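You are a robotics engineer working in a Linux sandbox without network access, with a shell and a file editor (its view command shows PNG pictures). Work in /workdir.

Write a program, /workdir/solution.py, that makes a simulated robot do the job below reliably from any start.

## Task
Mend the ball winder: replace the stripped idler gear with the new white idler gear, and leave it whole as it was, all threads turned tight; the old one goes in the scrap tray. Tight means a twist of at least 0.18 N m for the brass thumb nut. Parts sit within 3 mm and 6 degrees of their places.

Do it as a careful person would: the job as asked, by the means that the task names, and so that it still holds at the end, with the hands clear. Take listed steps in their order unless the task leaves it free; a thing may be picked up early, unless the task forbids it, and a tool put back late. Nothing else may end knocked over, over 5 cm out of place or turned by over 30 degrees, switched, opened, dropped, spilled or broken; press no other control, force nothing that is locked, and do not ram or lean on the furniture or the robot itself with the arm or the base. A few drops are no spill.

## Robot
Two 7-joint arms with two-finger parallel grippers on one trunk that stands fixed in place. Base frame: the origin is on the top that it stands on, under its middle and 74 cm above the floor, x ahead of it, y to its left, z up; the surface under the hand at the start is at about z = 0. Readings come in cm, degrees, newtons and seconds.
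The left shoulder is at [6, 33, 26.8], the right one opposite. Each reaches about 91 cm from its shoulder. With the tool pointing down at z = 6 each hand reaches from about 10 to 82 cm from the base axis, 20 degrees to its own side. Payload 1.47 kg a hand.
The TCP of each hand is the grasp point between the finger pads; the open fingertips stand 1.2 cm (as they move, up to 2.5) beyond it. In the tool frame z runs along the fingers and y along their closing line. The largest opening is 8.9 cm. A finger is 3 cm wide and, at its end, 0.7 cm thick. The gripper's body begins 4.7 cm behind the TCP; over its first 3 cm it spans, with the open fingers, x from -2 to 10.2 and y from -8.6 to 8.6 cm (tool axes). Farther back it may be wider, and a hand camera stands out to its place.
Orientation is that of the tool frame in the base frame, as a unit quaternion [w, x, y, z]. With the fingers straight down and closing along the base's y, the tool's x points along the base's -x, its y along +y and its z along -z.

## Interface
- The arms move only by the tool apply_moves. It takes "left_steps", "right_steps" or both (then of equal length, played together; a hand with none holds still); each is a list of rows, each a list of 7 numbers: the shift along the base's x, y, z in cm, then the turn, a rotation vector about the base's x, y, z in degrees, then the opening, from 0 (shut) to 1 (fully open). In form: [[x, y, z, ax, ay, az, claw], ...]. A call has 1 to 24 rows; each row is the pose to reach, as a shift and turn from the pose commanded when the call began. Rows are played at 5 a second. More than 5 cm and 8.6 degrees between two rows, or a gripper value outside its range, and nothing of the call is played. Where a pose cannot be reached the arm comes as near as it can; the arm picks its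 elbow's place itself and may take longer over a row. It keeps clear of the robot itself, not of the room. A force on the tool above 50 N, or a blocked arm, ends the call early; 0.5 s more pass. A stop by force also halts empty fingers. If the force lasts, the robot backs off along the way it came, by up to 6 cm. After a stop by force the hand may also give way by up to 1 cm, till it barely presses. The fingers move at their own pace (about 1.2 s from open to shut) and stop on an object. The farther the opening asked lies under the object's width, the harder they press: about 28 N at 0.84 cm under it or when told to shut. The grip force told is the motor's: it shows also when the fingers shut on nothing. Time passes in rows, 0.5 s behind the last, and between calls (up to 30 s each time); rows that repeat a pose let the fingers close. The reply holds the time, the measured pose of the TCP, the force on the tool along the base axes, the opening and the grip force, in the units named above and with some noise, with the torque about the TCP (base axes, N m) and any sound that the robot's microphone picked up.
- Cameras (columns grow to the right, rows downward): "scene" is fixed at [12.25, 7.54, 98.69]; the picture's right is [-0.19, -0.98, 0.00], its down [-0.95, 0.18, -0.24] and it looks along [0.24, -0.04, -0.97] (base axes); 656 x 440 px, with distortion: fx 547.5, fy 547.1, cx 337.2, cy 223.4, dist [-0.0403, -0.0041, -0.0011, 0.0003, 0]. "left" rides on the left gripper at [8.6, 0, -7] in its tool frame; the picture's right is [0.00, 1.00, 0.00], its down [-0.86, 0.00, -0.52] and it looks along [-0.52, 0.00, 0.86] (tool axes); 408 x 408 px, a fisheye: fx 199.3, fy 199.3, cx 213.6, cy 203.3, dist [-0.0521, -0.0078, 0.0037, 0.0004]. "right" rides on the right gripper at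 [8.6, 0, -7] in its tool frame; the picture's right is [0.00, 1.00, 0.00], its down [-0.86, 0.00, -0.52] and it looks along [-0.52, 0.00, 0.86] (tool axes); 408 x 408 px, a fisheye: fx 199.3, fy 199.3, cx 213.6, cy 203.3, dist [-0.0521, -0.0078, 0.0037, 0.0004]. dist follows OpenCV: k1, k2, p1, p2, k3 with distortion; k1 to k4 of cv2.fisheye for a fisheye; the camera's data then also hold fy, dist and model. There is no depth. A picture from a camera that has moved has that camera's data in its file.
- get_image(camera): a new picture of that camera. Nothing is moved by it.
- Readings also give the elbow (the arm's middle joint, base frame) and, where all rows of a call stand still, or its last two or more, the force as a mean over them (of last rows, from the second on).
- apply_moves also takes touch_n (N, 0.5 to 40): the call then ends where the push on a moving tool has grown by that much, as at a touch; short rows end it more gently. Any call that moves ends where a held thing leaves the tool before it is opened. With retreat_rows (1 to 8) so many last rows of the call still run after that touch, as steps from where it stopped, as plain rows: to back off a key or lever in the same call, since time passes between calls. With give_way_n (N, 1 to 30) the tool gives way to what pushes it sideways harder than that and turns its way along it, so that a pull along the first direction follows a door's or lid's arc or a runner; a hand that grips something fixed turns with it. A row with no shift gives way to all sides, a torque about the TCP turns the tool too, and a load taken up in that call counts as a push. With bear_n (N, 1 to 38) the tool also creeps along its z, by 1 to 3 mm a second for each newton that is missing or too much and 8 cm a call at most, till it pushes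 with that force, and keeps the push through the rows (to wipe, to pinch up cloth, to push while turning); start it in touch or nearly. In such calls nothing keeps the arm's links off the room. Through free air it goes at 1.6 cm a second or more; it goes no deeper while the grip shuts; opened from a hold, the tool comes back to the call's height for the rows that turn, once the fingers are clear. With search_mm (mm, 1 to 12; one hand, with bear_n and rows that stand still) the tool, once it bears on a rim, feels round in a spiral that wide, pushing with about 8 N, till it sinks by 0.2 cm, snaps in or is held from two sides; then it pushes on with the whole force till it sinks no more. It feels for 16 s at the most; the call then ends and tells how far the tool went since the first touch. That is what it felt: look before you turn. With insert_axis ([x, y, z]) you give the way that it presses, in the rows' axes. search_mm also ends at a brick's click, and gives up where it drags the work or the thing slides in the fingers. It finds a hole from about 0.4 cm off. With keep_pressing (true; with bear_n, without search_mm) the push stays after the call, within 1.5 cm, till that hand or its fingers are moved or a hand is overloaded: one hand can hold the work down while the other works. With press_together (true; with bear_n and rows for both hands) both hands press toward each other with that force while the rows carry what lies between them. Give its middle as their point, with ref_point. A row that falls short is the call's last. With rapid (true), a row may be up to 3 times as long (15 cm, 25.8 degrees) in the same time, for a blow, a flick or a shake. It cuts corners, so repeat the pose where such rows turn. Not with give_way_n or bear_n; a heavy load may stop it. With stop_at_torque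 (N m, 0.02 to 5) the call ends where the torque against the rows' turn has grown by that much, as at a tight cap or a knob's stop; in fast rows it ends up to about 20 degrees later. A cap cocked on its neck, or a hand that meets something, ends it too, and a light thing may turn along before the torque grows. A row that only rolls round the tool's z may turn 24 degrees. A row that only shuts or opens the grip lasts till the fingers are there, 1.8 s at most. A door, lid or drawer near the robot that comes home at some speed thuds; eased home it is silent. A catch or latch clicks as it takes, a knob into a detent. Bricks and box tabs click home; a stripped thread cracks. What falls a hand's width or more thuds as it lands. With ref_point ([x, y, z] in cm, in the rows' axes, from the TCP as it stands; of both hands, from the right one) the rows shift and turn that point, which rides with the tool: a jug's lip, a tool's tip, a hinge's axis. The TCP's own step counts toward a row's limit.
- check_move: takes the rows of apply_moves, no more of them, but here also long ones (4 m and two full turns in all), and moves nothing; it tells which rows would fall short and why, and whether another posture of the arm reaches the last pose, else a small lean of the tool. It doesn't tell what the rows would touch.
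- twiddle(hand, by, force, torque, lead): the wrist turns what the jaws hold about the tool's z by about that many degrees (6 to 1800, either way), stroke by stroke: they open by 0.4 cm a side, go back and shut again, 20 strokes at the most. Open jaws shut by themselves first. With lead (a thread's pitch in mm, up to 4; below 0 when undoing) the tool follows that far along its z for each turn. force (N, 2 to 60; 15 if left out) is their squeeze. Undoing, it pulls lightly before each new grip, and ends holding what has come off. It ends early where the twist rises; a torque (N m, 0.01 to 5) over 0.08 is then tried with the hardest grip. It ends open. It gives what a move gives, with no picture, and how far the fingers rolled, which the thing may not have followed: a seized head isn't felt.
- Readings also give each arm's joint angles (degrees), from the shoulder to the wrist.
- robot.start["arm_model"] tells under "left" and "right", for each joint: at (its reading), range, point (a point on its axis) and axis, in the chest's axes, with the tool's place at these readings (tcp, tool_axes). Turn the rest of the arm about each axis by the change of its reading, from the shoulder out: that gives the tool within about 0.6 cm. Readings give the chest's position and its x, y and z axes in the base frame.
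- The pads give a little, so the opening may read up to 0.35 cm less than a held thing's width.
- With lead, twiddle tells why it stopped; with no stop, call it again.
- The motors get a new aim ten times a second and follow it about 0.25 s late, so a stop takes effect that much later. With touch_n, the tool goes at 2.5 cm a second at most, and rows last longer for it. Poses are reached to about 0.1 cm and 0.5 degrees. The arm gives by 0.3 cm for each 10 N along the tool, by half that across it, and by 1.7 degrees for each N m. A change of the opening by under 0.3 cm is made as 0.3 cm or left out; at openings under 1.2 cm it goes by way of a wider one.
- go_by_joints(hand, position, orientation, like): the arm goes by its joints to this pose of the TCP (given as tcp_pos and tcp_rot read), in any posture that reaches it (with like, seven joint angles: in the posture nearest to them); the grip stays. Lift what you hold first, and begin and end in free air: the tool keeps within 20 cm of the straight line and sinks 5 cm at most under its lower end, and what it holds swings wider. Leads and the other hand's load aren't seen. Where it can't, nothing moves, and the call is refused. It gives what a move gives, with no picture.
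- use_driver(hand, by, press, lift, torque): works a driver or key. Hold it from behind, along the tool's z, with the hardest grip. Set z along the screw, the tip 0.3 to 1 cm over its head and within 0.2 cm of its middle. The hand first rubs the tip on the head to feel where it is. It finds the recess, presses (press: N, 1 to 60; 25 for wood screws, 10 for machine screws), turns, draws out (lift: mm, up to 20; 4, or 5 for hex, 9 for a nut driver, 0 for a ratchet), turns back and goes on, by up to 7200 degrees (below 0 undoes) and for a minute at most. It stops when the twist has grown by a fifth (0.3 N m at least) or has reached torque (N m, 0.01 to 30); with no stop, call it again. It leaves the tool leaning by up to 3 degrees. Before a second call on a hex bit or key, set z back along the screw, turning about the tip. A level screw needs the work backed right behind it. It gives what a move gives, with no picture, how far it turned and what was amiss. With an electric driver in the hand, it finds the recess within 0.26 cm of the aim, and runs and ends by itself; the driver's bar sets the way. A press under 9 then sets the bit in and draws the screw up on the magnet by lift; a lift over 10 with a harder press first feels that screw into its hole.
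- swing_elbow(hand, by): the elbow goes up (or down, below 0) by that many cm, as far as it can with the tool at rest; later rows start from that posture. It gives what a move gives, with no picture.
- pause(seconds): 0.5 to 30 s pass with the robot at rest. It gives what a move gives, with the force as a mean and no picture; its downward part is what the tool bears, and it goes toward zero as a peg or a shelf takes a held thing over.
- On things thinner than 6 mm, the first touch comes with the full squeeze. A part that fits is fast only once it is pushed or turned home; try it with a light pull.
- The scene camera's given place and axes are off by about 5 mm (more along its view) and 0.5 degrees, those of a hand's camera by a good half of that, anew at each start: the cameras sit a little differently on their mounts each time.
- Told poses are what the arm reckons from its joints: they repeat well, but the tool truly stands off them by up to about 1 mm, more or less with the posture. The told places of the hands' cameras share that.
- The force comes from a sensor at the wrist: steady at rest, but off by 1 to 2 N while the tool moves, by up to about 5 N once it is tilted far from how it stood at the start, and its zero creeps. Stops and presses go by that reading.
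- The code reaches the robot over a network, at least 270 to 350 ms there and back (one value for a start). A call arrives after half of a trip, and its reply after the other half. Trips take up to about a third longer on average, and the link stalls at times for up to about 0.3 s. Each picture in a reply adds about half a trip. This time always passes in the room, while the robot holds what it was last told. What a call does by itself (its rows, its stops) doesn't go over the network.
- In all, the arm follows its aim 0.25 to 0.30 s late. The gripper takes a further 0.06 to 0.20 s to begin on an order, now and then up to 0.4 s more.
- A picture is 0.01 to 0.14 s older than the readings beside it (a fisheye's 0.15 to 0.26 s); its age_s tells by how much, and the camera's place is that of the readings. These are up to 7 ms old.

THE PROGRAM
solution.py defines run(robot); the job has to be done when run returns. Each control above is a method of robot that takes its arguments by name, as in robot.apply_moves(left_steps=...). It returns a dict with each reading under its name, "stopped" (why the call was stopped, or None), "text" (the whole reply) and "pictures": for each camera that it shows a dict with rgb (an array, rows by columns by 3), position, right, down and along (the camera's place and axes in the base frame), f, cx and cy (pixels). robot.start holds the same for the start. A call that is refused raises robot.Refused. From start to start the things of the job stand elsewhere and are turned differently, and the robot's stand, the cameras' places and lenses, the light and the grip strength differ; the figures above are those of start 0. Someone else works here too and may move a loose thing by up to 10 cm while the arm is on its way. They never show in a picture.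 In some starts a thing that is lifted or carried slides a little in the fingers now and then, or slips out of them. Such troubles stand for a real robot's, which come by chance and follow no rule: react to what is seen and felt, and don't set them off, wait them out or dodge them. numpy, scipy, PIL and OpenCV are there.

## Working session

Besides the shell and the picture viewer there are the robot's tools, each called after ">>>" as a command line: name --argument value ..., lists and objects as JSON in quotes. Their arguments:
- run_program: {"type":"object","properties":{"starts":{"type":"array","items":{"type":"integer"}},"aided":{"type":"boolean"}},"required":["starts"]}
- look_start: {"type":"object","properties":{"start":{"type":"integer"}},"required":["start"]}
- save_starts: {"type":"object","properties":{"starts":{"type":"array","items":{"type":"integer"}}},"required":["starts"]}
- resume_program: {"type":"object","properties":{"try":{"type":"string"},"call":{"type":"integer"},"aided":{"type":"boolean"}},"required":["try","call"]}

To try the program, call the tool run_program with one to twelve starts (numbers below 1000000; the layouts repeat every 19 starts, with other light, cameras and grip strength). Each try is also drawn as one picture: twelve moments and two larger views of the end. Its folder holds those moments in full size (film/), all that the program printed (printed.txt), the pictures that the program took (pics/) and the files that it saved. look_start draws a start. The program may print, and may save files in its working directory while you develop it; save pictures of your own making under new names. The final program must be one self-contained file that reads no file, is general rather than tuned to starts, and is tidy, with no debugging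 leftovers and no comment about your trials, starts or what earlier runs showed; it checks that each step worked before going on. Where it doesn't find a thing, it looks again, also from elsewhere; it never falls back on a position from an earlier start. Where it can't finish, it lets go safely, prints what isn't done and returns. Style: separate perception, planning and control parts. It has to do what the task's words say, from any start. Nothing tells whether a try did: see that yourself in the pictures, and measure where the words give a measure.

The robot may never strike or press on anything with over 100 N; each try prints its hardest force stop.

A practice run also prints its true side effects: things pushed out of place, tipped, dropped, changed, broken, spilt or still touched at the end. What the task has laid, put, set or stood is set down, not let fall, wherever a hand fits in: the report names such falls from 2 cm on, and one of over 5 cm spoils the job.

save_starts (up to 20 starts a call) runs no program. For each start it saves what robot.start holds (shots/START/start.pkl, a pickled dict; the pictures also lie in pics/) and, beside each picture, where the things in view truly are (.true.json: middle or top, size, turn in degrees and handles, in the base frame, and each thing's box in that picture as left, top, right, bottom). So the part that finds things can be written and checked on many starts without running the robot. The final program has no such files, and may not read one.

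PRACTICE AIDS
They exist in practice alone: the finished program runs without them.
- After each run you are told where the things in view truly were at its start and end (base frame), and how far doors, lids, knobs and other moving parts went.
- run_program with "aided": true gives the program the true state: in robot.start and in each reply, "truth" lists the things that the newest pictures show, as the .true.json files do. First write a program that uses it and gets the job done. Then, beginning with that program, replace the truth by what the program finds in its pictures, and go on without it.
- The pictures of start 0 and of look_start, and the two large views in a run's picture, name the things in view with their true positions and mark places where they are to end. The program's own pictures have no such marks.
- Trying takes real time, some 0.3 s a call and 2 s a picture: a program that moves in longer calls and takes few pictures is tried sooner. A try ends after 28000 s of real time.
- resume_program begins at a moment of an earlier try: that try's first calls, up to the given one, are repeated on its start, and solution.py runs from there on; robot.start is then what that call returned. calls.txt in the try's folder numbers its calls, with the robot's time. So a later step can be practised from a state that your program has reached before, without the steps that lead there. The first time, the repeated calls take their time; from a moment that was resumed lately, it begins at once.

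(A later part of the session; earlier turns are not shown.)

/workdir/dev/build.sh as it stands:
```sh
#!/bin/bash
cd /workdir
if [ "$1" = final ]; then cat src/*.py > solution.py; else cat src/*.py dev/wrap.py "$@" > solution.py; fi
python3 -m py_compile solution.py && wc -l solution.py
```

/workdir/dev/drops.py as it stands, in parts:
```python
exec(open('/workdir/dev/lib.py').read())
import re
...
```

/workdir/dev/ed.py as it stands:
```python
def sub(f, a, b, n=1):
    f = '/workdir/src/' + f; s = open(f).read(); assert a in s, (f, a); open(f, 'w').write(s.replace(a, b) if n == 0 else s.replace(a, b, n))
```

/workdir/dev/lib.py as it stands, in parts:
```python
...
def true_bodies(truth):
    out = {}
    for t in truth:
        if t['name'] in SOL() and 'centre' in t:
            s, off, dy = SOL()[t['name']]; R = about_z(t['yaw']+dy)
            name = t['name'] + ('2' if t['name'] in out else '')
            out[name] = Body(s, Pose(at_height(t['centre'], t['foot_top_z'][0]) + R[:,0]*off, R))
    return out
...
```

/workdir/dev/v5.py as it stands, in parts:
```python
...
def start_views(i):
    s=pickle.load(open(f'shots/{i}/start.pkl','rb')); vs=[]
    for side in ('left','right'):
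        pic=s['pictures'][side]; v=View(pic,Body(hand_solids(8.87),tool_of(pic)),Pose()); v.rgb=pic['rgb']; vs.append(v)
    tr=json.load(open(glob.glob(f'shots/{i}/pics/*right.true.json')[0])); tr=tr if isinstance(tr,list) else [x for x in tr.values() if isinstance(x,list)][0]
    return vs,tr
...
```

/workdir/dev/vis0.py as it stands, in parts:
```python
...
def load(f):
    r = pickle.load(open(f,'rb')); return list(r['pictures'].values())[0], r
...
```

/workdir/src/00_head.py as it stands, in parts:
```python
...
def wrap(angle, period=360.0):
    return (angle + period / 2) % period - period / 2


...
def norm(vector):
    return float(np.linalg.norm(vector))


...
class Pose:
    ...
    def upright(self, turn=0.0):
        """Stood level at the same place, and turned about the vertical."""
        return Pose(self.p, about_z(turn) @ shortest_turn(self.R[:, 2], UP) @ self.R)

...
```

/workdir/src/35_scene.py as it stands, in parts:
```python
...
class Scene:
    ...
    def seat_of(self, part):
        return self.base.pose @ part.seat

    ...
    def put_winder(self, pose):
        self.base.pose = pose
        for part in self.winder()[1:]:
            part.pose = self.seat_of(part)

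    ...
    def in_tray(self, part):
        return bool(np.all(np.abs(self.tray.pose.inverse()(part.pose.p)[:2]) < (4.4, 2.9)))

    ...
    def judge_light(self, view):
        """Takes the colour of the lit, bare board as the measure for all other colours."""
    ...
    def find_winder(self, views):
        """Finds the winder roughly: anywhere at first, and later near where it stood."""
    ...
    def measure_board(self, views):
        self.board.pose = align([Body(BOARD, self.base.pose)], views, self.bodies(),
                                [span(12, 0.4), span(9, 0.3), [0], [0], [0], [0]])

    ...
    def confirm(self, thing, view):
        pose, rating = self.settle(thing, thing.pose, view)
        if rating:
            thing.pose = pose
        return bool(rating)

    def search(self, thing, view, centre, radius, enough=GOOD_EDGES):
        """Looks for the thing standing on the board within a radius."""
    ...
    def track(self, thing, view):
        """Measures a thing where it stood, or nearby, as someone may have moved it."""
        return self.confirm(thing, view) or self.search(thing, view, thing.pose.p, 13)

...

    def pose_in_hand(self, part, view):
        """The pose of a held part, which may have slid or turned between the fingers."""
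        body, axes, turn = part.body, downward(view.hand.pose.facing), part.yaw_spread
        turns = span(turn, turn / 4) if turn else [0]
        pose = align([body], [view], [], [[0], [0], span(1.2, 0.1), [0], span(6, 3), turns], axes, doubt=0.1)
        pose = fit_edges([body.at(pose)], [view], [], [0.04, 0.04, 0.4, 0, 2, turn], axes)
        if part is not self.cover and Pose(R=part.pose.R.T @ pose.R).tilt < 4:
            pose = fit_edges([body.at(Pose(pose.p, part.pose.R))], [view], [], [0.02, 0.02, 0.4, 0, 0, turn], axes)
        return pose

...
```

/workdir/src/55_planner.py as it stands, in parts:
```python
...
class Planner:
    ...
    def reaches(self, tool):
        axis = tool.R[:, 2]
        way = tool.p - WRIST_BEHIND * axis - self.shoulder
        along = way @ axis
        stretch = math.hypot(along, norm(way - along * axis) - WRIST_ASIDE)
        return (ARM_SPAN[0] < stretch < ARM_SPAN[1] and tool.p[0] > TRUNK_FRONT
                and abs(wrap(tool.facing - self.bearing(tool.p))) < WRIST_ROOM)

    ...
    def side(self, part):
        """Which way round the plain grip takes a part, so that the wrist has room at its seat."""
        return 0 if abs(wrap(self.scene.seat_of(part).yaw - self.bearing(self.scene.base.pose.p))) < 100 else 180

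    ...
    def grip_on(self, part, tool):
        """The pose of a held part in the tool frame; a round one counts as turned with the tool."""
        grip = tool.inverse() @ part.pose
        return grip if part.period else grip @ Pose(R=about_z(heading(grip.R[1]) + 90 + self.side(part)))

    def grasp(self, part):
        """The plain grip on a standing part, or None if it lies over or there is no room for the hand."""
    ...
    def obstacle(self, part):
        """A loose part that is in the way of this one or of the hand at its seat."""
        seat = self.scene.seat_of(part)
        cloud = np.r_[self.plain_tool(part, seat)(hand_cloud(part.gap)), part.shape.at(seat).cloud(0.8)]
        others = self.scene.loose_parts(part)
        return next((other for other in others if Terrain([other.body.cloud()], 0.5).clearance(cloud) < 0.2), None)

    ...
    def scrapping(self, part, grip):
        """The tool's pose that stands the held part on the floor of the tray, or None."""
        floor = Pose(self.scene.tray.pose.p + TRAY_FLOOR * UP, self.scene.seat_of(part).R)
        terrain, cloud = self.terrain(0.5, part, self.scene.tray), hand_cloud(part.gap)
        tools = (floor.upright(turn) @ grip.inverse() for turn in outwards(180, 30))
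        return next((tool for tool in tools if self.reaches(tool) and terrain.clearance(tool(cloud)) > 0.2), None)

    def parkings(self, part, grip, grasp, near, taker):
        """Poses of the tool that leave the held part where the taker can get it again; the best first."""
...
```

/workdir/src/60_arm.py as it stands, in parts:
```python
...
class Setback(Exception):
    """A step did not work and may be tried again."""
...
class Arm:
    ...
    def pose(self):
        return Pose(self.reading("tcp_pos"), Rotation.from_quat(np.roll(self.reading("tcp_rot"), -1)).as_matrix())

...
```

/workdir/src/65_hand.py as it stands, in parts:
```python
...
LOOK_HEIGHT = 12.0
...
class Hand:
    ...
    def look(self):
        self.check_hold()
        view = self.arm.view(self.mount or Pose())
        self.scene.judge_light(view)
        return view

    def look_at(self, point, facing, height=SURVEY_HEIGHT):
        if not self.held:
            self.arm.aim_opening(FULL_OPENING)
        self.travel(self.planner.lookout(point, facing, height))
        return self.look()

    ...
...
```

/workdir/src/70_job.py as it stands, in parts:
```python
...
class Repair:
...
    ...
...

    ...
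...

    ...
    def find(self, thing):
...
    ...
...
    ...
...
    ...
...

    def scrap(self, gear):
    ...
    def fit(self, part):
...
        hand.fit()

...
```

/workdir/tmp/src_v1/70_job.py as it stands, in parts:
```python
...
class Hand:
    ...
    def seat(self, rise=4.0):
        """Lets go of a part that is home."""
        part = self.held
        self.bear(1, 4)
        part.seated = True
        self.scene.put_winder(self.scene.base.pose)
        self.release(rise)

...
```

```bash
        """Measures the winder from three sides, and with it the place of the camera."""
        scene, base = self.scene, self.scene.base.pose
        self.rise(SURVEY_HEIGHT)
        ahead = min((base.yaw - 90, base.yaw + 90), key=lambda way: abs(wrap(way - self.planner.bearing(base.p))))
        views = self.look_round(base.p, SURVEY_HEIGHT, ahead, 90)
        if not scene.survey(views):
            scene.find_winder(views)
            raise Setback("the winder does not look as it should")
        self.mount, self.oriented = self.mount or views[0].mount, True
        for view in views:
            scene.track_all(view, self.held)
        return views

    def follow_winder(self, view, *without):
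        if not self.scene.follow_winder(view, *without):
            self.oriented = False
            raise Setback("the winder is not where it stood")

    def follow(self, thing, view):
        """Measures a thing anew; one that is not to be seen near its place counts as lost."""
        if thing in self.scene.winder():
            self.follow_winder(view)
        elif not self.scene.track(thing, view):
            thing.lost = True
            raise Setback(f"the {thing.name} is not where it stood")

    def find_standing(self, thing, spot):
        """Looks from two sides for a thing that stands on the board near a spot."""
        return any(self.scene.search(thing, self.look_at(spot, self.planner.bearing(spot) + turn), spot, 22)
                   for turn in (70, -70))

    def find_fallen(self, part, spot):
        """Looks for a part that may lie any way up near a spot."""
        self.rise(SURVEY_HEIGHT)
        wide_views = self.look_round(spot, SURVEY_HEIGHT)
        size = np.ptp(part.shape.corners(), axis=0)[1:].max()
        for patch in self.scene.patches(part, wide_views, spot)[:3]:
            near_views = self.look_round(patch, max(LOOK_HEIGHT - 1, patch[2] + size / 2 + 5))
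            if self.scene.locate(part, patch, wide_views, near_views):
                for view in wide_views:
                    self.scene.track_all(view, part)
                return True
        return False

    # Taking

    def reach_from_above(self, part, grasp):
        """Brings the open fingers round a standing part, measuring it on the way."""
        arm, planner = self.arm, self.planner
        for _ in range(4):
            hover = grasp.tool
            arm.aim_opening(grasp.gap)
            self.travel(hover.level_with(max(LOOK_HEIGHT, hover.p[2] + 4)))
            view = self.look()
            self.follow(part, view)
            self.scene.track_all(view, part)
            grasp = planner.grasp(part)
            if not grasp:
                raise Setback(f"there is no room for the fingers at the {part.name}")
            if not alike(grasp.tool, hover):
                continue
            arm.aim_opening(grasp.gap)
            self.move(grasp.tool.level_with(arm.pose.p[2]))
            seen = part.pose
            if self.feel_to(grasp.tool, pace=0.5, force=4.0) and self.sees_between_fingers(part):
                self.move(Pose(part.pose.p + part.hold * UP, about_z(part.pose.yaw - seen.yaw) @ grasp.tool.R))
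                return grasp
            self.rise(grasp.tool.p[2] + 5)
        part.lost = not part.seated
        raise Setback(f"the fingers do not get round the {part.name}")

    def sees_between_fingers(self, part):
        return self.scene.follow_winder(self.look()) if part.seated else self.scene.confirm(part, self.look())

    def reach_aslant(self, part):
        """Brings the open fingers round a part that lies over or stands in a tight place."""
        self.straighten(part.pose.p)
        untried = [grasp for grasp in self.planner.slanted_grasps(part)
                   if not any(alike(grasp.tool, miss, 3.0, 12) for miss in self.misses)]
        grasp = next((grasp for grasp in untried[:40] if self.arm.can_reach(grasp.tool)), None)
        if not grasp:
            self.misses, part.lost = [], True
            raise Setback(f"the fingers cannot get at the {part.name}")
        self.misses.append(grasp.tool)
        self.arm.aim_opening(grasp.gap)
        self.travel(grasp.tool.raised(2.0))
        if not self.feel_to(grasp.tool, force=4.0):
            self.rise(grasp.tool.p[2] + 5)
            part.lost = True
            raise Setback(f"the fingers do not get round the {part.name}")
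        return grasp

    def straighten(self, point):
        """Stands the tool upright over a point, with the wrist in the middle of its range."""
        self.travel(self.planner.lookout(point, self.planner.bearing(point), LOOK_HEIGHT))

    def close_on(self, part, grasp):
        self.arm.set_opening(0)
        if abs(self.arm.opening - grasp.width) > (0.45 if grasp.plain else 0.7):
            self.arm.set_opening(grasp.gap)
            part.lost, self.oriented = not part.seated, not part.seated
            raise Setback(f"the fingers missed the {part.name}")

    def take_hold(self, part, grasp):
        self.held, self.grasp, self.grip = part, grasp, self.planner.grip_on(part, self.arm.pose)
        part.seated = False
        self.check_hold()

    def lift_out(self):
        """Draws the held part straight up, till it is clear of its pins or of what it lay on."""
        part, scene, start = self.held, self.scene, self.arm.pose
        on_pins = scene.on_pins(part)
        height = scene.seat_of(part).p[2] + part.entry - part.pose.p[2] if on_pins else 1.0
        if not self.feel_to(start.raised(height), force=14):
            self.move(start, pace=0.5)
            part.seated, part.lost = on_pins, not on_pins
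            scene.put_winder(scene.base.pose)
            self.release()
            raise Setback(f"the {part.name} does not come off")

    # Putting down

    def check_grip(self, view):
        self.held.pose = self.scene.pose_in_hand(self.held, view)
        self.grip = self.arm.pose.inverse() @ self.held.pose

    def release(self):
        self.held = None
        self.arm.set_opening(self.grasp.width + (1.6 if self.grasp.plain else 1.2))
        self.move(self.arm.pose.raised(4.0), pace=1.0)

    def set_down(self, plan, holder=None):
        """Sets the held part down where plan() puts the tool, after a look at the place."""
        part, tool = self.held, plan()
        for _ in range(5):
            if not tool:
                break
            hover = tool
            self.travel(hover.raised(3.0))
            view = self.look()
            self.check_grip(view)
            if holder:
                self.follow(holder, view)
            self.scene.track_all(view, part, holder)
            tool = plan()
            if tool and alike(tool, hover):
                return self.lower(tool)
        raise Setback(f"there is no room for the {part.name}")

    def lower(self, tool):
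        part = self.held
        self.move(tool.level_with(self.arm.pose.p[2]))
        self.feel_to(tool.raised(0.6), pace=0.5)
        if self.feel_to(tool.raised(-1.2), pace=0.2) or self.arm.pose.p[2] > tool.p[2] + 1.5:
            self.rise(tool.p[2] + 3)
            self.oriented = False
            raise Setback(f"the {part.name} did not meet its place")
        part.pose = tool @ self.grip
        self.release()

    def park(self, taker=None):
        """Leaves the held part on a free spot of the board. Tells whether it was seen standing there."""
        part, planner, taker = self.held, self.planner, (taker or self).planner
        if not self.grasp.plain:
            self.straighten(part.pose.p)

        def plan():
            tools = planner.parkings(part, self.grip, self.grasp, part.pose.p, taker)
            return next((tool for tool in itertools.islice(tools, 40)
                         if self.grasp.plain or self.arm.can_reach(tool)), None)

        self.set_down(plan)
        part.lost, self.misses = True, []
        if part.pose.tilt < part.steady:
            part.pose = part.pose.upright().level_with(BOARD_TOP)
            if not self.grasp.plain:
                self.travel(planner.lookout(part.pose.p, self.arm.pose.facing, max(LOOK_HEIGHT, part.hold + 6)))
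            part.lost = not self.scene.confirm(part, self.look())
        return not part.lost


E
cat > src/68_fitter.py <<'E'
# ----------------------------------------------------------------------------
# Control: working on the winder
# ----------------------------------------------------------------------------

STROKE = 11 * ROLL_PER_ROW
THREAD_PITCH = 0.1
LEAD_PER_STROKE = THREAD_PITCH * STROKE / 360
TIGHT_TORQUE = 0.27


class Fitter(Hand):
    """A hand that takes the winder's parts off and puts them on."""

    def pick(self, part):
        """Takes a part, from its seat or from wherever it is."""
        grasp = self.planner.grasp(part)
        grasp = self.reach_from_above(part, grasp) if grasp else self.reach_aslant(part)
        if part.seated and part.solids is NUT:
            self.unscrew(part, grasp)
        else:
            self.close_on(part, grasp)
            if grasp.plain and not part.seated:
                self.scene.confirm(part, self.look())
        self.take_hold(part, grasp)
        self.lift_out()

    def fit(self):
        """Puts the held part on its seat, makes it fast, and looks whether it is home."""
        part = self.held
        self.thread_on()
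        if part.solids is NUT:
            self.screw_home()
        else:
            if part.perch:
                self.snap_home()
            self.bear(1, 4)
            self.leave_seated()
            self.release()
        self.inspect(part)

    def leave_seated(self):
        self.held.seated, self.held = True, None
        self.scene.put_winder(self.scene.base.pose)

    def inspect(self, part):
        for turn in (0, -math.copysign(90, self.arm.wrist)):
            if turn:
                self.travel(self.planner.lookout(part.pose.p, self.arm.pose.facing + turn, self.arm.pose.p[2]))
            view = self.look()
            if self.scene.follow_winder(view, part) and self.scene.sits_home(part, view):
                return
        if part.solids is not NUT:
            part.seated, part.lost = False, True
        raise Setback(f"the {part.name} is not home")

    def seating(self):
        """The tool's pose that holds the part on its seat; for a nut, with the wrist wound up for a stroke."""
        arm, part = self.arm, self.held
        seat = self.scene.seat_of(part)
        if part.solids is NUT:
            swing = self.planner.bearing(seat.p) - self.planner.bearing(arm.pose.p)
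            facing = arm.pose.facing + swing + STROKE / 2 - arm.wrist
            seat = seat.upright(facing - (seat @ self.grip.inverse()).facing)
        return seat @ self.grip.inverse()

    def rests_on_perch(self):
        part = self.held
        return part.pose.p[2] - self.scene.seat_of(part).p[2] < part.perch + 0.3

    def thread_on(self):
        """Lowers the held part over its pins till it rests at its perch."""
        part = self.held
        for _ in range(3):
            self.travel(self.seating().raised(part.entry))
            for near in (False, True):
                if near:
                    self.feel_to(self.seating().raised(part.entry), pace=0.5)
                view = self.look()
                self.check_grip(view)
                self.follow_winder(view)
                self.move(self.seating().level_with(self.arm.pose.p[2]))
            self.feel_to(self.seating().raised(-0.6), pace=0.16)
            self.bear(5, 6 if self.rests_on_perch() else 16, give_way_n=1)
            if not self.rests_on_perch():
                self.bear(8, 4, search_mm=4)
            if self.rests_on_perch():
                return
            self.feel_to(self.seating().raised(part.entry), force=10)
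        self.park()
        raise Setback(f"the {part.name} does not go onto its place")

    def snap_home(self):
        for force in (20, 26):
            self.bear(force, 10, give_way_n=2)
            if self.arm.heard("snap"):
                return
            self.bear(1, 8)
            if not self.feel_to(self.arm.pose.raised(0.6), pace=0.06):
                return
        raise Setback(f"the {self.held.name} does not snap home")

    def wind_wrist(self, angle):
        self.arm.screw(angle - self.arm.wrist)

    def unscrew(self, nut, grasp):
        """Turns the nut between the open fingers off its stud, stroke by stroke, till a light pull lifts it."""
        arm = self.arm
        for stroke in range(13):
            self.wind_wrist(-STROKE / 2)
            height = nut.hold + min(stroke * LEAD_PER_STROKE, nut.perch)
            self.move(Pose(nut.pose.p + height * UP, downward(arm.pose.facing)))
            self.close_on(nut, grasp)
            if not arm.screw(STROKE, LEAD_PER_STROKE):
                raise Setback(f"the {nut.name} cannot be turned")
            top = arm.pose
            if stroke >= 6:
                if self.feel_to(top.raised(0.7), pace=0.1, force=4):
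                    nut.pose = nut.pose.level_with(arm.pose.p[2] - nut.hold)
                    return
                self.move(top)
            arm.set_opening(nut.width + 1.1)
        raise Setback(f"the {nut.name} does not come off its stud")

    def screw_home(self):
        """Runs the nut that rests on its stud down, stroke by stroke, and tightens it."""
        arm, nut = self.arm, self.held
        self.leave_seated()
        top = at_height(arm.pose.p, nut.pose.p[2] + nut.perch + nut.hold)
        for stroke in range(1, 8):
            self.close_on(nut, self.grasp)
            running = arm.screw(-STROKE, -LEAD_PER_STROKE, stop_at_torque=0.1)
            arm.set_opening(nut.width + 1.1)
            if not running and stroke < 5:
                raise Setback(f"the {nut.name} binds before it is down")
            self.wind_wrist(STROKE / 2)
            self.move(Pose(top - stroke * LEAD_PER_STROKE * UP, downward(arm.pose.facing)))
            if not running:
                break
        for _ in range(2):
            arm.twiddle(by=540, force=20, torque=TIGHT_TORQUE, lead=10 * THREAD_PITCH)
            if "rose to the torque" in arm.reply["text"]:
                return self.release()
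        raise Setback(f"the {nut.name} does not get tight")


E
cat > src/70_job.py <<'E'
# ----------------------------------------------------------------------------
# Control: the job
# ----------------------------------------------------------------------------

ATTEMPTS = 8
CLEAR_HEIGHT = 28.0


class Repair:
    """The steps of the job in their order; each can be taken up again from whatever state a setback left."""

    def __init__(self, robot):
        self.robot = robot
        self.scene = Scene()
        self.hands = [Fitter(Arm(robot, side), self.scene) for side in ("right", "left")]
        self.wide_views = [hand.arm.view(Pose(), robot.start["pictures"][hand.arm.side]) for hand in self.hands]

    def steps(self):
        scene = self.scene
        return [
            ("finding the winder", self.find_winder),
            ("measuring the winder", self.measure_winder),
            *((f"finding the {thing.name}", self.find, thing) for thing in (scene.new_gear, scene.tray)),
            *((f"taking off the {part.name}", self.take_off, part)
              for part in (scene.cone, scene.crank, *scene.nuts, scene.cover)),
            ("scrapping the stripped gear", self.scrap, scene.old_gear),
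            *((f"fitting the {part.name}", self.fit, part)
              for part in (scene.new_gear, scene.cover, *scene.nuts, scene.crank, scene.cone)),
            ("checking the scrap tray", self.check_tray),
        ]

    def run(self):
        steps = self.steps()
        while steps and self.attempt(*steps[0]):
            steps.pop(0)
        for hand in self.hands:
            self.attempt("clearing the hands", self.clear, hand)
        print("Not done: " + "; ".join(step[0] for step in steps) if steps else "The winder is mended.")

    def attempt(self, name, action, *things):
        for _ in range(ATTEMPTS):
            try:
                for hand in self.hands:
                    hand.loosen()
                action(*things)
                return True
            except (Setback, self.robot.Refused) as trouble:
                print(f"While {name}: {trouble}")
        return False

    # Sharing the work between the hands

    def hand_for(self, point):
        """The hand that is nearer to the winder, unless only the other one reaches the point."""
        hands = sorted(self.hands, key=lambda hand: hand.planner.distance(self.scene.base.pose.p))
        return next((hand for hand in hands if hand.planner.covers(point)), hands[0])

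    def make_way(self, hand):
        """The other hand puts down what it holds and steps aside."""
        for other in self.hands:
            if other is not hand:
                if other.held:
                    other.park(hand)
                other.rest()

    def use(self, hand):
        self.make_way(hand)
        if not hand.oriented:
            hand.survey()
        return hand

    def hand_at(self, thing):
        return self.use(self.hand_for(thing.pose.p))

    # Finding

    def find_winder(self):
        """Finds the winder in the first pictures, or else from other places high over the board."""
        places = [(hand, y) for hand in self.hands for y in (hand.arm.shoulder[1], hand.arm.shoulder[1] / 2)]
        while not self.scene.find_winder(self.wide_views):
            if not places:
                raise Setback("the winder is nowhere to be seen")
            hand, y = places.pop(0)
            hand.travel(Pose([36, y, 34], downward(math.copysign(90, y))))
            self.wide_views.append(hand.look())

    def measure_winder(self):
        scene, hand = self.scene, self.hand_for(self.scene.base.pose.p)
        self.make_way(hand)
        views = hand.survey()
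        scene.measure_board(self.wide_views)
        for view in (*views, *self.wide_views):
            scene.judge_light(view)
        scene.measure_crank(views)

    def find(self, thing):
        """Finds a thing that stands on the board, and measures it from close by."""
        scene = self.scene
        if not thing.pose:
            any(scene.search(thing, view, scene.base.pose.p, 50, enough=0.5) for view in self.wide_views)
        for spot in scene.search_spots(thing):
            if self.use(self.hand_for(spot)).find_standing(thing, spot):
                return
        raise Setback(f"the {thing.name} is nowhere to be seen")

    def recover(self, wanted):
        """Finds the parts that have slipped or been knocked over; only the wanted one has to turn up."""
        for part in sorted(self.scene.parts, key=lambda part: part is not wanted):
            if part.lost:
                spots = self.scene.search_spots(part)[:None if part is wanted else 1]
                found = any(self.use(self.hand_for(spot)).find_fallen(part, spot) for spot in spots)
                if part is wanted and not found:
                    raise Setback(f"the {part.name} is nowhere to be seen")
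                part.lost = False

    # Taking apart and putting together

    def grab(self, part):
        """Gets the part into either hand, in any grip, and returns that hand."""
        for hand in self.hands:
            if hand.held is part:
                return self.use(hand)
            if hand.held:
                hand.park()
        self.recover(part)
        hand = self.hand_at(part)
        hand.pick(part)
        return hand

    def take(self, part, taker):
        """Gets the part into that hand in the plain grip, standing it up or handing it over on the way."""
        for _ in range(ATTEMPTS):
            hand = self.grab(part)
            if hand is taker and hand.grasp.plain:
                return
            hand.park(taker)
        raise Setback(f"the {part.name} cannot be taken the right way up")

    def take_off(self, part):
        """Leaves the part standing on a free spot of the board."""
        if part.seated:
            self.make_room(part)
        if not any(self.grab(part).park(self.hand_for(self.scene.base.pose.p)) for _ in range(ATTEMPTS)):
            raise Setback(f"the {part.name} does not stay standing")

    def make_room(self, part):
        obstacle = self.hand_for(self.scene.base.pose.p).planner.obstacle(part)
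        if obstacle:
            self.take_off(obstacle)

    def scrap(self, gear):
        scene = self.scene
        if scene.tray.lost:
            self.find(scene.tray)
        if gear.lost:
            self.recover(gear)
        if gear.seated:
            self.make_room(gear)
        hand = self.hand_for(scene.tray.pose.p)
        if hand.held is gear or not scene.in_tray(gear):
            self.take(gear, hand)
            hand.set_down(lambda: hand.planner.scrapping(gear, hand.grip), holder=scene.tray)
            self.see_in_tray(hand, hand.look())

    def see_in_tray(self, hand, view):
        scene, gear = self.scene, self.scene.old_gear
        hand.follow(scene.tray, view)
        gear.lost = not scene.confirm(gear, view)
        if gear.lost or not scene.in_tray(gear):
            raise Setback("the stripped gear is not seen in the tray")

    def check_tray(self):
        scene = self.scene
        if not scene.tray.lost and not scene.old_gear.lost and scene.old_gear.pose.tilt < 8:
            hand = self.hand_at(scene.tray)
            self.see_in_tray(hand, hand.look_at(scene.tray.pose.p, hand.arm.pose.facing, LOOK_HEIGHT))
        self.scrap(scene.old_gear)

    def fit(self, part):
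        self.make_room(part)
        hand = self.hand_for(self.scene.base.pose.p)
        self.take(part, hand)
        hand.fit()

    def clear(self, hand):
        if hand.held:
            hand.park()
        hand.rise(CLEAR_HEIGHT)


def run(robot):
    Repair(robot).run()
E
python3 - <<'E'
exec(open('/workdir/dev/ed.py').read())
sub('55_planner.py','''    def search_spots(self, centre):
        """Places from which to look for a thing: where it was, then all over the board."""
        return [centre, *nearest_first(self.scene.board.pose, 26, 0, 26, centre)]


def nearest_first(origin, length, width, step, point):
    """The spots of a grid round an origin, by their distance from a point."""
    x, y = np.meshgrid(span(length, step), span(width, step))
    spots = origin(np.c_[x.ravel(), y.ravel(), np.zeros(x.size)])
    return spots[np.argsort(np.linalg.norm((spots - point)[:, :2], axis=1), kind="stable")]


''','''
''')
sub('00_head.py','''def downward(''','''def nearest_first(origin, length, width, step, point):
    """The spots of a grid round an origin, by their distance from a point."""
    x, y = np.meshgrid(span(length, step), span(width, step))
    spots = origin(np.c_[x.ravel(), y.ravel(), np.zeros(x.size)])
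    return spots[np.argsort(np.linalg.norm((spots - point)[:, :2], axis=1), kind="stable")]


def downward(''')
sub('35_scene.py','''    def judge_light(''','''    def search_spots(self, thing):
        """Where to look for a thing: where it was last, and then all over the board."""
        last = (thing.pose or self.base.pose).p
        return [last, *nearest_first(self.board.pose, 26, 0, 26, last)]

    def judge_light(''')
E
cat > dev/wrap.py <<'E'


# ---- development wrapper ----
import pickle, time as _time
np.set_printoptions(suppress=True, precision=2, linewidth=250)
LOG = open('log.txt', 'w')
def log(*a): print(*a, file=LOG, flush=True)
class Proxy:
    def __init__(s, robot):
        s._r = robot; s.start = robot.start; s.Refused = robot.Refused; s.n = 0; s.last = robot.start; s.truth = None; s.job = None
    def __getattr__(s, name):
        def call(**kw):
            r = getattr(s._r, name)(**kw); s.n += 1
            if name == 'get_image':
                d = dict(r); d['read'] = {k: v for k, v in s.last.items() if k != 'pictures'}
                if s.job:
                    sc = s.job.scene; h = next(h for h in s.job.hands if h.arm.side == kw['camera']); m = h.mount or Pose(); d['mount'] = (m.p, m.R)
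                    d['belief'] = {t.name: (t.pose.p, t.pose.R, getattr(t, 'seated', None)) for t in (sc.board, *sc.things()) if t.pose is not None}
                    d['lost'] = [t.name for t in sc.things() if t.lost]; d['held'] = h.held and h.held.name
                pickle.dump(d, open(f'p{s.n:04d}.pkl', 'wb')); s.truth = r.get('truth'); log(f'#{s.n} picture')
                return r
            if 'clock' not in r: log(f'#{s.n} {name}', r['text'][:200].replace('\n', ' | ')); return r
            s.last = r; side = kw.get('hand') or ('left' if 'left_steps' in kw else 'right')
            P = Pose(R=Rotation.from_quat(np.roll(r[side+'_tcp_rot'], -1)).as_matrix())
            keys = ('clock','left_','right_','chest','left joints','right joints','stops so far')
            extra = ' | '.join(l[:170] for l in r['text'].split('\n') if not l.startswith(keys))
            rows = kw.get(side+'_steps'); o = {k: v for k, v in kw.items() if 'steps' not in k}
            log(f"#{s.n} {side[0]} t={r['clock']:.0f} {len(rows) if rows else name} {np.array(rows[-1]) if rows else ''} {o or ''} p={np.array(r[side+'_tcp_pos'])} f={wrap(P.facing):.1f} tl={180-P.tilt:.1f} F={np.array(r[side+'_force'])} T={r[side+'_wrist_torque'][2]:.2f} o={r[side+'_opening']} j7={r[side+'_joint angles'][6]:.0f} {extra}")
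            return r
        return call
NAMES = {'cone':'winding cone','crank':'winder crank','cover':'gear cover','stripped gear':'stripped idler gear','white gear':'white idler gear','winder':'ball winder base','scrap tray':'scrap tray'}
def vs_truth(thing, pose=None):
    pose = pose or thing.pose
    if not PROXY.truth or pose is None: return ''
    T = [t for t in PROXY.truth if t['name'] == NAMES.get(thing.name, 'brass thumb nut') and 'centre' in t]
    if not T: return 'no truth'
    mid = {'cone':[0,0,4.35],'crank':[-1.4,0,2.4],'cover':[0,0,.8],'winder':[0,0,3.05],'scrap tray':[0,0,1]}.get(thing.name, [0,0,1.05 if 'gear' in thing.name else .8])
    c = pose(mid); t = min(T, key=lambda t: norm(c-t['centre']))
    dy = wrap(pose.yaw - t['yaw'] - (90 if thing.name == 'crank' else 0), min(thing.period, 180)) if thing.period else 0
    return f"err={c-t['centre']} dyaw={dy:.1f} tilt={pose.tilt:.1f}/{t.get('tilt')}"
LAST = {'e': (0, 0), 'c': 0}
def trace(cls, name, thing=None):
    fn = getattr(cls, name)
    def wrapped(self, *a, **k):
        t0 = _time.process_time(); r = fn(self, *a, **k); th = thing(self, *a); pose = r if isinstance(r, Pose) else th.pose
        what = f'moved {r.p-th.pose.p} {rotation_vector(r.R@th.pose.R.T)}' if isinstance(r, Pose) else r
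        log(f"   {name} {th.name} -> {what} {pose.p if pose else None} {vs_truth(th, pose)} e={LAST['e'][0]:.2f}/{LAST['e'][1]} cpu={_time.process_time()-t0:.1f}" + (f" dz={LAST['fit'].p[2]-pose.p[2]:.2f}" if name == 'sits_home' else '')); return r
    setattr(cls, name, wrapped)
for _n in ('confirm', 'search', 'pose_in_hand', 'sits_home', 'locate', 'patches'): trace(Scene, _n, lambda s, t, *a: t)
for _n in ('follow_winder', 'survey', 'find_winder'): trace(Scene, _n, lambda s, *a: s.base)
_em, _cm, _fe, _settle = edge_match, colour_match, fit_edges, Scene.settle
def edge_match(*a): LAST['e'] = _em(*a); return LAST['e']
def colour_match(*a): LAST['c'] = _cm(*a); return LAST['c']
def fit_edges(*a, **k): LAST['fit'] = _fe(*a, **k); return LAST['fit']
def settle(self, thing, pose, views, *a, **k):
    r = _settle(self, thing, pose, views, *a, **k); log(f"      settle {thing.name} {r[0].p} e={LAST['e'][0]:.2f}/{LAST['e'][1]} c={LAST['c']:.2f} s={r[1]:.2f} moved={norm(r[0].p-pose.p):.2f}"); return r
Scene.settle = settle
def announce(cls, name):
    fn = getattr(cls, name)
    def wrapped(self, *a, **k):
        log(f"  > {name} {self.arm.side} {[getattr(x, 'name', '') for x in a]}"); return fn(self, *a, **k)
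    setattr(cls, name, wrapped)
for _n in ('survey', 'find_fallen', 'reach_aslant', 'park'): announce(Hand, _n)
_attempt = Repair.attempt
def attempt(self, name, action, *things):
    def act(*a):
        log(f'== {name}')
        try: return action(*a)
        except (Setback, self.robot.Refused) as e: log(f'!! SETBACK {e}'); raise
    return _attempt(self, name, act, *things)
Repair.attempt = attempt
def run(robot):
    global PROXY
    PROXY = Proxy(robot); job = Repair(PROXY); PROXY.job = job
    job.run(); print('time', PROXY.last['clock'], 'calls', PROXY.n)
E
dev/build.sh; python3 -m pyflakes solution.py 2>&1 | head; python3 -c "
import pickle; s=pickle.load(open('/workdir/shots/0/start.pkl','rb')); m=s['arm_model']['right']; print(m['axis'][6], m['tool_axes'], m['point'][0])"
```

```text
2104 solution.py
python3.13: No module named pyflakes
[-0.0002, -0.0004, -1.0] [[-1.0, -0.0003, 0.0002], [-0.0003, 1.0, -0.0004], [-0.0002, -0.0004, -1.0]] [6.0, -33.0, 0.0]
```

```bash
cd /workdir; python3 - <<'E'
exec(open('dev/ed.py').read())
s=open('src/70_job.py').read()
a=s.index('    def scrap(self, gear):'); b=s.index('    def fit(self, part):')
s=s[:a]+'''    def scrap(self, gear):
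        """Stands the gear in the tray, unless it has been seen there."""
        scene = self.scene
        for _ in range(ATTEMPTS):
            if scene.tray.lost:
                self.find(scene.tray)
            if gear.lost:
                self.recover(gear)
            if scene.in_tray(gear) and not any(hand.held for hand in self.hands):
                return
            if gear.seated:
                self.make_room(gear)
            hand = self.hand_for(scene.tray.pose.p)
            self.take(gear, hand)
            hand.set_down(lambda: hand.planner.scrapping(gear, hand.grip), holder=scene.tray)
            scene.measure_tray(hand.look())
        raise Setback(f"the {gear.name} does not stay in the tray")

    def check_tray(self):
        scene = self.scene
        hand = self.hand_at(scene.tray)
        scene.measure_tray(hand.look_at(scene.tray.pose.p, hand.arm.pose.facing, LOOK_HEIGHT))
        self.scrap(scene.old_gear)

'''+s[b:]
open('src/70_job.py','w').write(s)
sub('35_scene.py','''    def pose_in_hand(''','''    def measure_tray(self, view):
        """Measures the tray and the stripped gear that should be in it."""
        self.tray.lost = not self.track(self.tray, view)
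        self.old_gear.lost = not self.confirm(self.old_gear, view)

    def pose_in_hand(''')
sub('65_hand.py','''            part.lost, self.oriented = not part.seated, not part.seated
            raise''','''            self.doubt(part)
            raise''')
sub('65_hand.py','''        part.lost = not part.seated
        raise''','''        self.doubt(part)
        raise''')
sub('65_hand.py','''    def find_standing(''','''    def doubt(self, part):
        """Has a part looked for from all sides before it is tried again."""
        if part.seated:
            self.oriented = False
        else:
            part.lost = True

    def find_standing(''')
E
cat > dev/t1.py <<'E'
exec(open('/workdir/dev/lib.py').read())
from multiprocessing import Pool
class R: pass
def one(i):
    r=R(); r.start=pickle.load(open(f'shots/{i}/start.pkl','rb')); job=Repair(r); sc=job.scene; t=time.time()
    tr=json.load(open(glob.glob(f'shots/{i}/pics/*scene.true.json')[0])); tr=tr if isinstance(tr,list) else [x for x in tr.values() if isinstance(x,list)][0]; tb=true_bodies(tr)
    ok=sc.find_winder(job.wide_views); e=norm(sc.base.pose.p-tb['ball winder base'].pose.p) if ok else -1; sc.put_winder(tb['ball winder base'].pose); sc.crank.seat=sc.crank.seat.upright(-90); sc.put_winder(sc.base.pose)
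    sc.measure_board(job.wide_views)
    for v in job.wide_views: sc.judge_light(v)
    out=[]
    for th,n in ((sc.new_gear,'white idler gear'),(sc.tray,'scrap tray')):
        f=any(sc.search(th,v,sc.base.pose.p,50,0.5) for v in job.wide_views); out.append(round(norm(th.pose.p-tb[n].pose.p),1) if f else None); th.pose=tb[n].pose
    h=job.hand_for(sc.base.pose.p); pl=h.planner; spots=[]; t1=time.time()
    for p in (sc.cone,sc.crank,*sc.nuts,sc.cover):
        g=pl.grasp(p); assert pl.reaches(g.tool), p.name; grip=pl.grip_on(p,g.tool); p.seated=False; q=next(pl.parkings(p,grip,g,p.pose.p,pl)); p.pose=q@grip
        d=round(wrap(p.pose.yaw-sc.seat_of(p).yaw)); spots.append(tuple(int(round(x)) for x in (p.pose.p-sc.base.pose.p)[:2])+((d,) if d else ()))
    obs=[pl.obstacle(p) and pl.obstacle(p).name for p in sc.parts]
    return f"{i} {e:.1f} {h.arm.side[0]}{job.hand_for(sc.new_gear.pose.p).arm.side[0]}{job.hand_for(sc.tray.pose.p).arm.side[0]} {sc.base.pose.p[:2]} {(sc.board.pose.p-sc.base.pose.p)[:2]} {out} gear {(sc.new_gear.pose.p-sc.base.pose.p)[:2]} {spots} {[round(wrap(pl.grasp(p).tool.facing)) for p in sc.parts]} {any(obs) and obs} {t1-t:.0f}+{time.time()-t1:.0f}s"
print('\n'.join(Pool(2).map(one, range(19))))
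E
OMP_NUM_THREADS=1 python3 dev/t1.py
```

```text
0 0.6 lll [35.5 12. ] [ 3.6 -0.3] [0.4, 0.2] gear [  4.  -17.3] [(-9, -16), (-8, 14), (0, 16), (-2, -21), (11, 0)] [-90, 0, -90, -90, -90, -90, -90] False 3+0s
1 0.2 rrr [ 35.5 -28. ] [ 3.6 -0.6] [0.6, 0.5] gear [  4.  -20.2] [(-9, -16), (-8, 14), (0, 16), (9, -16), (11, 0)] [90, 0, 90, 90, 90, 90, 90] False 4+0s
2 0.1 lll [35.5 12. ] [3.6 0.3] [0.3, 0.3] gear [  1.4 -21. ] [(-9, -16), (-8, 14), (0, 16), (4, -16), (11, 0)] [-90, 0, -90, -90, -90, -90, -90] False 3+0s
3 0.5 rrr [ 35.5 -23. ] [2.8 0. ] [0.3, 0.3] gear [ 9.8 -6.1] [(-9, -16), (-9, 4), (0, 16), (10, -12), (11, 11)] [90, 0, 90, 90, 90, 90, 90] False 3+0s
4 0.6 rrr [ 35.5 -28. ] [2.8 0.3] [0.5, 0.6] gear [  6.9 -15.6] [(-10, -14), (-9, 4), (0, 16), (2, -20), (11, 1)] [90, 0, 90, 90, 90, 90, 90] False 3+0s
5 0.1 lll [35.5 12. ] [ 2.8 -0.3] [0.5, 0.7] gear [ 9.8 -3. ] [(0, -18), (-9, 4), (0, 16), (-10, -5), (11, 14)] [-90, 0, -90, -90, -90, -90, -90] False 3+1s
6 0.1 lll [35.5 12. ] [3.2 0.6] [0.4, 0.5] gear [  4. -20.] [(-10, -14), (-8, 14), (0, 16), (-3, -19), (11, 0)] [-90, 0, -90, -90, -90, -90, -90] False 3+0s
7 0.6 lll [35.5 12. ] [3.6 0. ] [0.2, 0.1] gear [ 8.7 -3.9] [(0, -18), (-8, 14), (0, 16), (-10, -5), (11, 13)] [-90, 0, -90, -90, -90, -90, -150] False 3+1s
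8 0.1 lll [35.5 12. ] [ 3.2 -0.3] [0.2, 0.3] gear [  2.2 -20. ] [(-10, -14), (-8, 14), (0, 16), (8, -16), (11, 0)] [-90, 0, -90, -90, -90, -90, -90] False 3+0s
9 0.3 rrr [ 30.5 -33. ] [3.2 0. ] [0.1, 0.0] gear [  4.2 -16.5] [(-10, 15), (7, 17), (-3, 20), (-3, -16), (11, 0)] [90, 0, 90, 90, 90, 90, 90] False 3+0s
10 0.3 rrr [ 30.5 -33. ] [ 2.8 -0.3] [0.2, 0.1] gear [  7.8 -17.7] [(-4, -18), (-8, 15), (0, 16), (7, 16), (11, 0)] [90, 0, 90, 90, 90, 90, 90] False 3+0s
11 0.5 lll [35.5 12. ] [3.2 0.6] [0.2, 0.7] gear [  5.8 -18.3] [(-10, -14), (-8, 14), (0, 16), (-2, -19), (11, 0)] [-90, 0, -90, -90, -90, -90, -90] False 3+0s
12 0.2 rrr [ 35.5 -28. ] [ 3.2 -0.6] [0.4, 0.5] gear [ -2.4 -17.5] [(-6, -24), (-8, 14), (0, 16), (5, -16), (11, 0)] [90, 0, 90, 90, 90, 90, 90] False 3+0s
13 0.5 rrr [ 35.5 -23. ] [2.8 0.3] [0.3, 0.5] gear [ 8.5 -9.2] [(-3, -18), (-9, 4), (0, 16), (8, -15), (11, 7)] [90, 0, 90, 90, 90, 90, 0] False 3+0s
14 0.5 rrr [ 35.5 -28. ] [ 2.8 -0.6] [0.6, 0.6] gear [8.8 2.1] [(11, -6), (-9, 4), (0, 16), (-1, -16), (11, 19)] [90, 0, 90, 90, 90, 90, 90] False 3+0s
15 0.6 rrr [ 35.5 -33. ] [3.2 0.6] [0.2, 0.0] gear [  6.7 -17.2] [(-10, -14), (-8, 14), (0, 16), (12, -31), (11, 0)] [90, 0, 90, 90, 90, 90, 90] False 3+0s
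16 0.5 lll [35.5 12. ] [2.8 0. ] [0.3, 0.1] gear [  6.7 -16.5] [(-10, -14), (-9, 4), (0, 16), (0, -19), (11, 0)] [-90, 0, -90, -90, -90, -90, -90] False 2+0s
17 0.5 lll [35.5 12. ] [ 2.4 -0.3] [0.6, 0.6] gear [  8.2 -20.6] [(-11, -4), (-9, 8), (0, 16), (0, -16), (11, 0)] [-90, 0, -90, -90, -90, -90, -90] False 3+0s
18 0.5 lll [30.5  7. ] [4.4 0.6] [0.6, 0.7] gear [ 8.8 -6.4] [(-9, -16), (4, 19), (-10, 9), (3, -16), (11, 10)] [-90, 0, -90, -90, -90, -90, 0] False 2+0s
```

```bash
cd /workdir; dev/build.sh
```

```text
2112 solution.py
```

>>> run_program --starts '[0,18,23,9]' --aided true

```text
start 0: the program ran to its end; ended at 898 s after 456 calls; force stops 0; side effects: none; picture: runs/019_start0/film.png
truly, at the start (base frame, cm): drive gear middle [35.5, 16.2, 4.2], turned -90.0 degrees; white idler gear middle [39.5, -5.3, 2.0], turned -89.0 degrees; gear cover middle [35.5, 12.0, 4.6], turned -90.0 degrees; brass thumb nut middle [35.5, 22.2, 6.2], turned -90.0 degrees; brass thumb nut middle [35.5, 1.8, 6.2], turned -90.0 degrees; winder crank middle [34.1, 16.2, 8.1], turned -90.0 degrees; winding cone middle [35.5, 7.8, 10.1], turned -90.0 degrees; stripped idler gear middle [35.5, 11.0, 3.7], turned -90.0 degrees; scrap tray top [44.5, -18.0, 1.3], turned -90.0 degrees; ball winder base middle [35.5, 12.0, 4.0], turned -90.0 degrees; brown project board middle [38.5, 12.0, 0.5], turned -90.0 degrees; scrap tray middle [44.5, -18.0, 1.9], turned -90.0 degrees; winder leaflet middle [67.5, 12.0, 13.3], turned -90.0 degrees
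truly, at the end (base frame, cm): drive gear middle [35.5, 16.1, 4.2], turned -90.0 degrees; cone pinion middle [35.5, 7.7, 4.2], turned -90.0 degrees; white idler gear middle [35.5, 10.9, 3.7], turned -89.0 degrees; gear cover middle [35.5, 12.0, 4.6], turned -90.0 degrees; brass thumb nut middle [35.6, 1.7, 6.2], turned 78.0 degrees; winder crank middle [34.1, 16.1, 8.1], turned -90.0 degrees; winding cone middle [35.6, 7.7, 10.1], turned -90.0 degrees; stripped idler gear middle [44.5, -17.8, 2.4], turned -90.0 degrees; scrap tray top [44.5, -18.0, 1.3], turned -90.0 degrees; scrap tray middle [44.5, -18.0, 1.9], turned -90.0 degrees; ball winder base middle [35.6, 11.9, 4.0], turned -90.0 degrees; brown project board middle [38.5, 12.0, 0.5], turned -90.0 degrees; winder leaflet middle [67.5, 12.0, 13.3], turned -90.0 degrees
The winder is mended.
time 897.3 calls 456

start 18: the program ran to its end; ended at 927 s after 453 calls; force stops 0; side effects: none; picture: runs/019_start18/film.png
truly, at the start (base frame, cm): drive gear middle [30.5, 11.2, 4.2], turned -90.0 degrees; cone pinion middle [30.5, 2.8, 4.2], turned -90.0 degrees; white idler gear middle [39.3, 0.6, 2.0], turned 171.0 degrees; gear cover middle [30.5, 7.0, 4.6], turned -90.0 degrees; brass thumb nut middle [30.5, 17.2, 6.2], turned -90.0 degrees; brass thumb nut middle [30.5, -3.2, 6.2], turned -90.0 degrees; winder crank middle [29.1, 11.2, 8.1], turned -90.0 degrees; winding cone middle [30.5, 2.8, 10.1], turned -90.0 degrees; stripped idler gear middle [30.5, 6.0, 3.7], turned -90.0 degrees; scrap tray top [29.9, -19.4, 1.3], turned 165.0 degrees; ball winder base middle [30.5, 7.0, 4.0], turned -90.0 degrees; scrap tray middle [29.9, -19.4, 1.9], turned 165.0 degrees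; brown project board middle [33.5, 7.0, 0.5], turned -90.0 degrees; winder leaflet middle [62.8, 8.1, 13.3], turned -90.0 degrees
truly, at the end (base frame, cm): drive gear middle [30.4, 11.1, 4.2], turned -90.0 degrees; white idler gear middle [30.4, 5.9, 3.7], turned -111.0 degrees; gear cover middle [30.4, 6.9, 4.6], turned -89.0 degrees; brass thumb nut middle [30.5, -3.3, 6.2], turned 88.0 degrees; winder crank middle [29.0, 11.1, 8.1], turned -90.0 degrees; winding cone middle [30.5, 2.7, 10.1], turned -90.0 degrees; stripped idler gear middle [29.9, -19.4, 2.4], turned -90.0 degrees; scrap tray top [29.9, -19.4, 1.3], turned 165.0 degrees; scrap tray middle [29.9, -19.4, 1.9], turned 165.0 degrees; ball winder base middle [30.4, 6.9, 4.0], turned -90.0 degrees; brown project board middle [33.5, 7.0, 0.5], turned -90.0 degrees
The winder is mended.
time 926.3 calls 453

start 23: the program ran to its end; ended at 877 s after 445 calls; force stops 0; side effects: none; picture: runs/019_start23/film.png
truly, at the start (base frame, cm): drive gear middle [35.5, -23.8, 4.2], turned -90.0 degrees; cone pinion middle [35.5, -32.2, 4.2], turned -90.0 degrees; white idler gear middle [42.4, -43.6, 2.0], turned -24.0 degrees; gear cover middle [35.5, -28.0, 4.6], turned -90.0 degrees; brass thumb nut middle [35.5, -17.8, 6.2], turned -90.0 degrees; brass thumb nut middle [35.5, -38.2, 6.2], turned -90.0 degrees; winder crank middle [34.1, -23.8, 8.1], turned -90.0 degrees; winding cone middle [35.5, -32.2, 10.1], turned -90.0 degrees; stripped idler gear middle [35.5, -29.0, 3.7], turned -90.0 degrees; scrap tray top [44.5, -58.0, 1.3], turned -90.0 degrees; scrap tray middle [44.5, -58.0, 1.9], turned -90.0 degrees; ball winder base middle [35.5, -28.0, 4.0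], turned -90.0 degrees; brown project board middle [38.5, -28.0, 0.5], turned -90.0 degrees; winder leaflet middle [67.5, -28.0, 13.3], turned -90.0 degrees
truly, at the end (base frame, cm): drive gear middle [36.0, -23.8, 4.2], turned -90.0 degrees; cone pinion middle [36.0, -32.2, 4.2], turned -91.0 degrees; white idler gear middle [35.9, -29.0, 3.7], turned -25.0 degrees; gear cover middle [35.9, -28.0, 4.6], turned -90.0 degrees; brass thumb nut middle [35.9, -17.7, 6.2], turned 92.0 degrees; brass thumb nut middle [35.9, -38.1, 6.2], turned 91.0 degrees; winder crank middle [34.5, -23.8, 8.1], turned -90.0 degrees; winding cone middle [35.9, -32.1, 10.1], turned -90.0 degrees; stripped idler gear middle [44.5, -58.2, 2.4], turned -101.0 degrees; scrap tray top [44.5, -58.0, 1.3], turned -90.0 degrees; scrap tray middle [44.5, -58.0, 1.9], turned -90.0 degrees; yellow jumper middle [36.2, 33.6, 2.8], its own corners (two of the hem, then the upper outer ends) [[45.9, 32.3, 1.0], [27.7, 24.6, 0.8], [31.6, 32.0, 0.8], [35.7, 39.0, 0.9]], the middle of its top edge [37.7, 26.8, 0.6], 20% lying open; canvas basket middle [36.0, 33.4, 3.5], turned -90.0 degrees; ball winder base middle [35.9, -27.9, 4.0], turned -90.0 degrees; brown project board middle [38.5, -28.0, 0.5], turned -90.0 degrees; winder leaflet middle [67.5, -28.0, 13.3], turned -90.0 degrees
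The winder is mended.
time 876.5 calls 445

start 9: the program ran to its end; ended at 962 s after 468 calls; force stops 0; side effects: none; picture: runs/019_start9/film.png
truly, at the start (base frame, cm): drive gear middle [30.5, -28.8, 4.2], turned -90.0 degrees; cone pinion middle [30.5, -37.2, 4.2], turned -90.0 degrees; white idler gear middle [34.7, -49.5, 2.0], turned -71.0 degrees; gear cover middle [30.5, -33.0, 4.6], turned -90.0 degrees; brass thumb nut middle [30.5, -22.8, 6.2], turned -90.0 degrees; brass thumb nut middle [30.5, -43.2, 6.2], turned -90.0 degrees; winder crank middle [29.1, -28.8, 8.1], turned -90.0 degrees; winding cone middle [30.5, -37.2, 10.1], turned -90.0 degrees; stripped idler gear middle [30.5, -34.0, 3.7], turned -90.0 degrees; scrap tray top [32.4, -61.2, 1.3], turned -18.0 degrees; scrap tray middle [32.4, -61.2, 1.9], turned -18.0 degrees; ball winder base middle [30.5, -33.0, 4.0], turned -90.0 degrees; brown project board middle [33.5, -33.0, 0.5], turned -90.0 degrees; winder leaflet middle [62.5, -33.0, 13.3], turned -90.0 degrees; yellow jumper middle [31.2, 28.6, 2.8], its own corners (two of the hem, then the upper outer ends) [[40.9, 27.3, 1.0], [22.7, 19.6, 0.8], [26.6, 27.0, 0.8], [30.7, 34.1, 0.9]], the middle of its top edge [32.7, 21.8, 0.6], 20% lying open; canvas basket middle [31.0, 28.4, 3.5], turned -90.0 degrees
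truly, at the end (base frame, cm): drive gear middle [30.4, -28.7, 4.2], turned -90.0 degrees; cone pinion middle [30.4, -37.1, 4.2], turned -90.0 degrees; white idler gear middle [30.4, -33.8, 3.7], turned -72.0 degrees; gear cover middle [30.4, -32.8, 4.6], turned -91.0 degrees; brass thumb nut middle [30.5, -22.6, 6.2], turned 109.0 degrees; brass thumb nut middle [30.4, -43.0, 6.2], turned 85.0 degrees; winder crank middle [29.0, -28.6, 8.1], turned -90.0 degrees; winding cone middle [30.4, -37.0, 10.1], turned -90.0 degrees; stripped idler gear middle [32.5, -61.2, 2.4], turned -120.0 degrees; scrap tray top [32.4, -61.2, 1.3], turned -18.0 degrees; scrap tray middle [32.4, -61.2, 1.9], turned -18.0 degrees; ball winder base middle [30.4, -32.8, 4.0], turned -90.0 degrees; brown project board middle [33.5, -32.9, 0.5], turned -90.0 degrees; yellow jumper middle [31.2, 28.6, 2.8], its own corners (two of the hem, then the upper outer ends) [[40.9, 27.3, 1.0], [22.7, 19.6, 0.8], [26.6, 27.0, 0.8], [30.7, 34.1, 0.9]], the middle of its top edge [32.7, 21.8, 0.6], 20% lying open; canvas basket middle [31.0, 28.4, 3.5], turned -90.0 degrees
The winder is mended.
time 962.0 calls 468
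```

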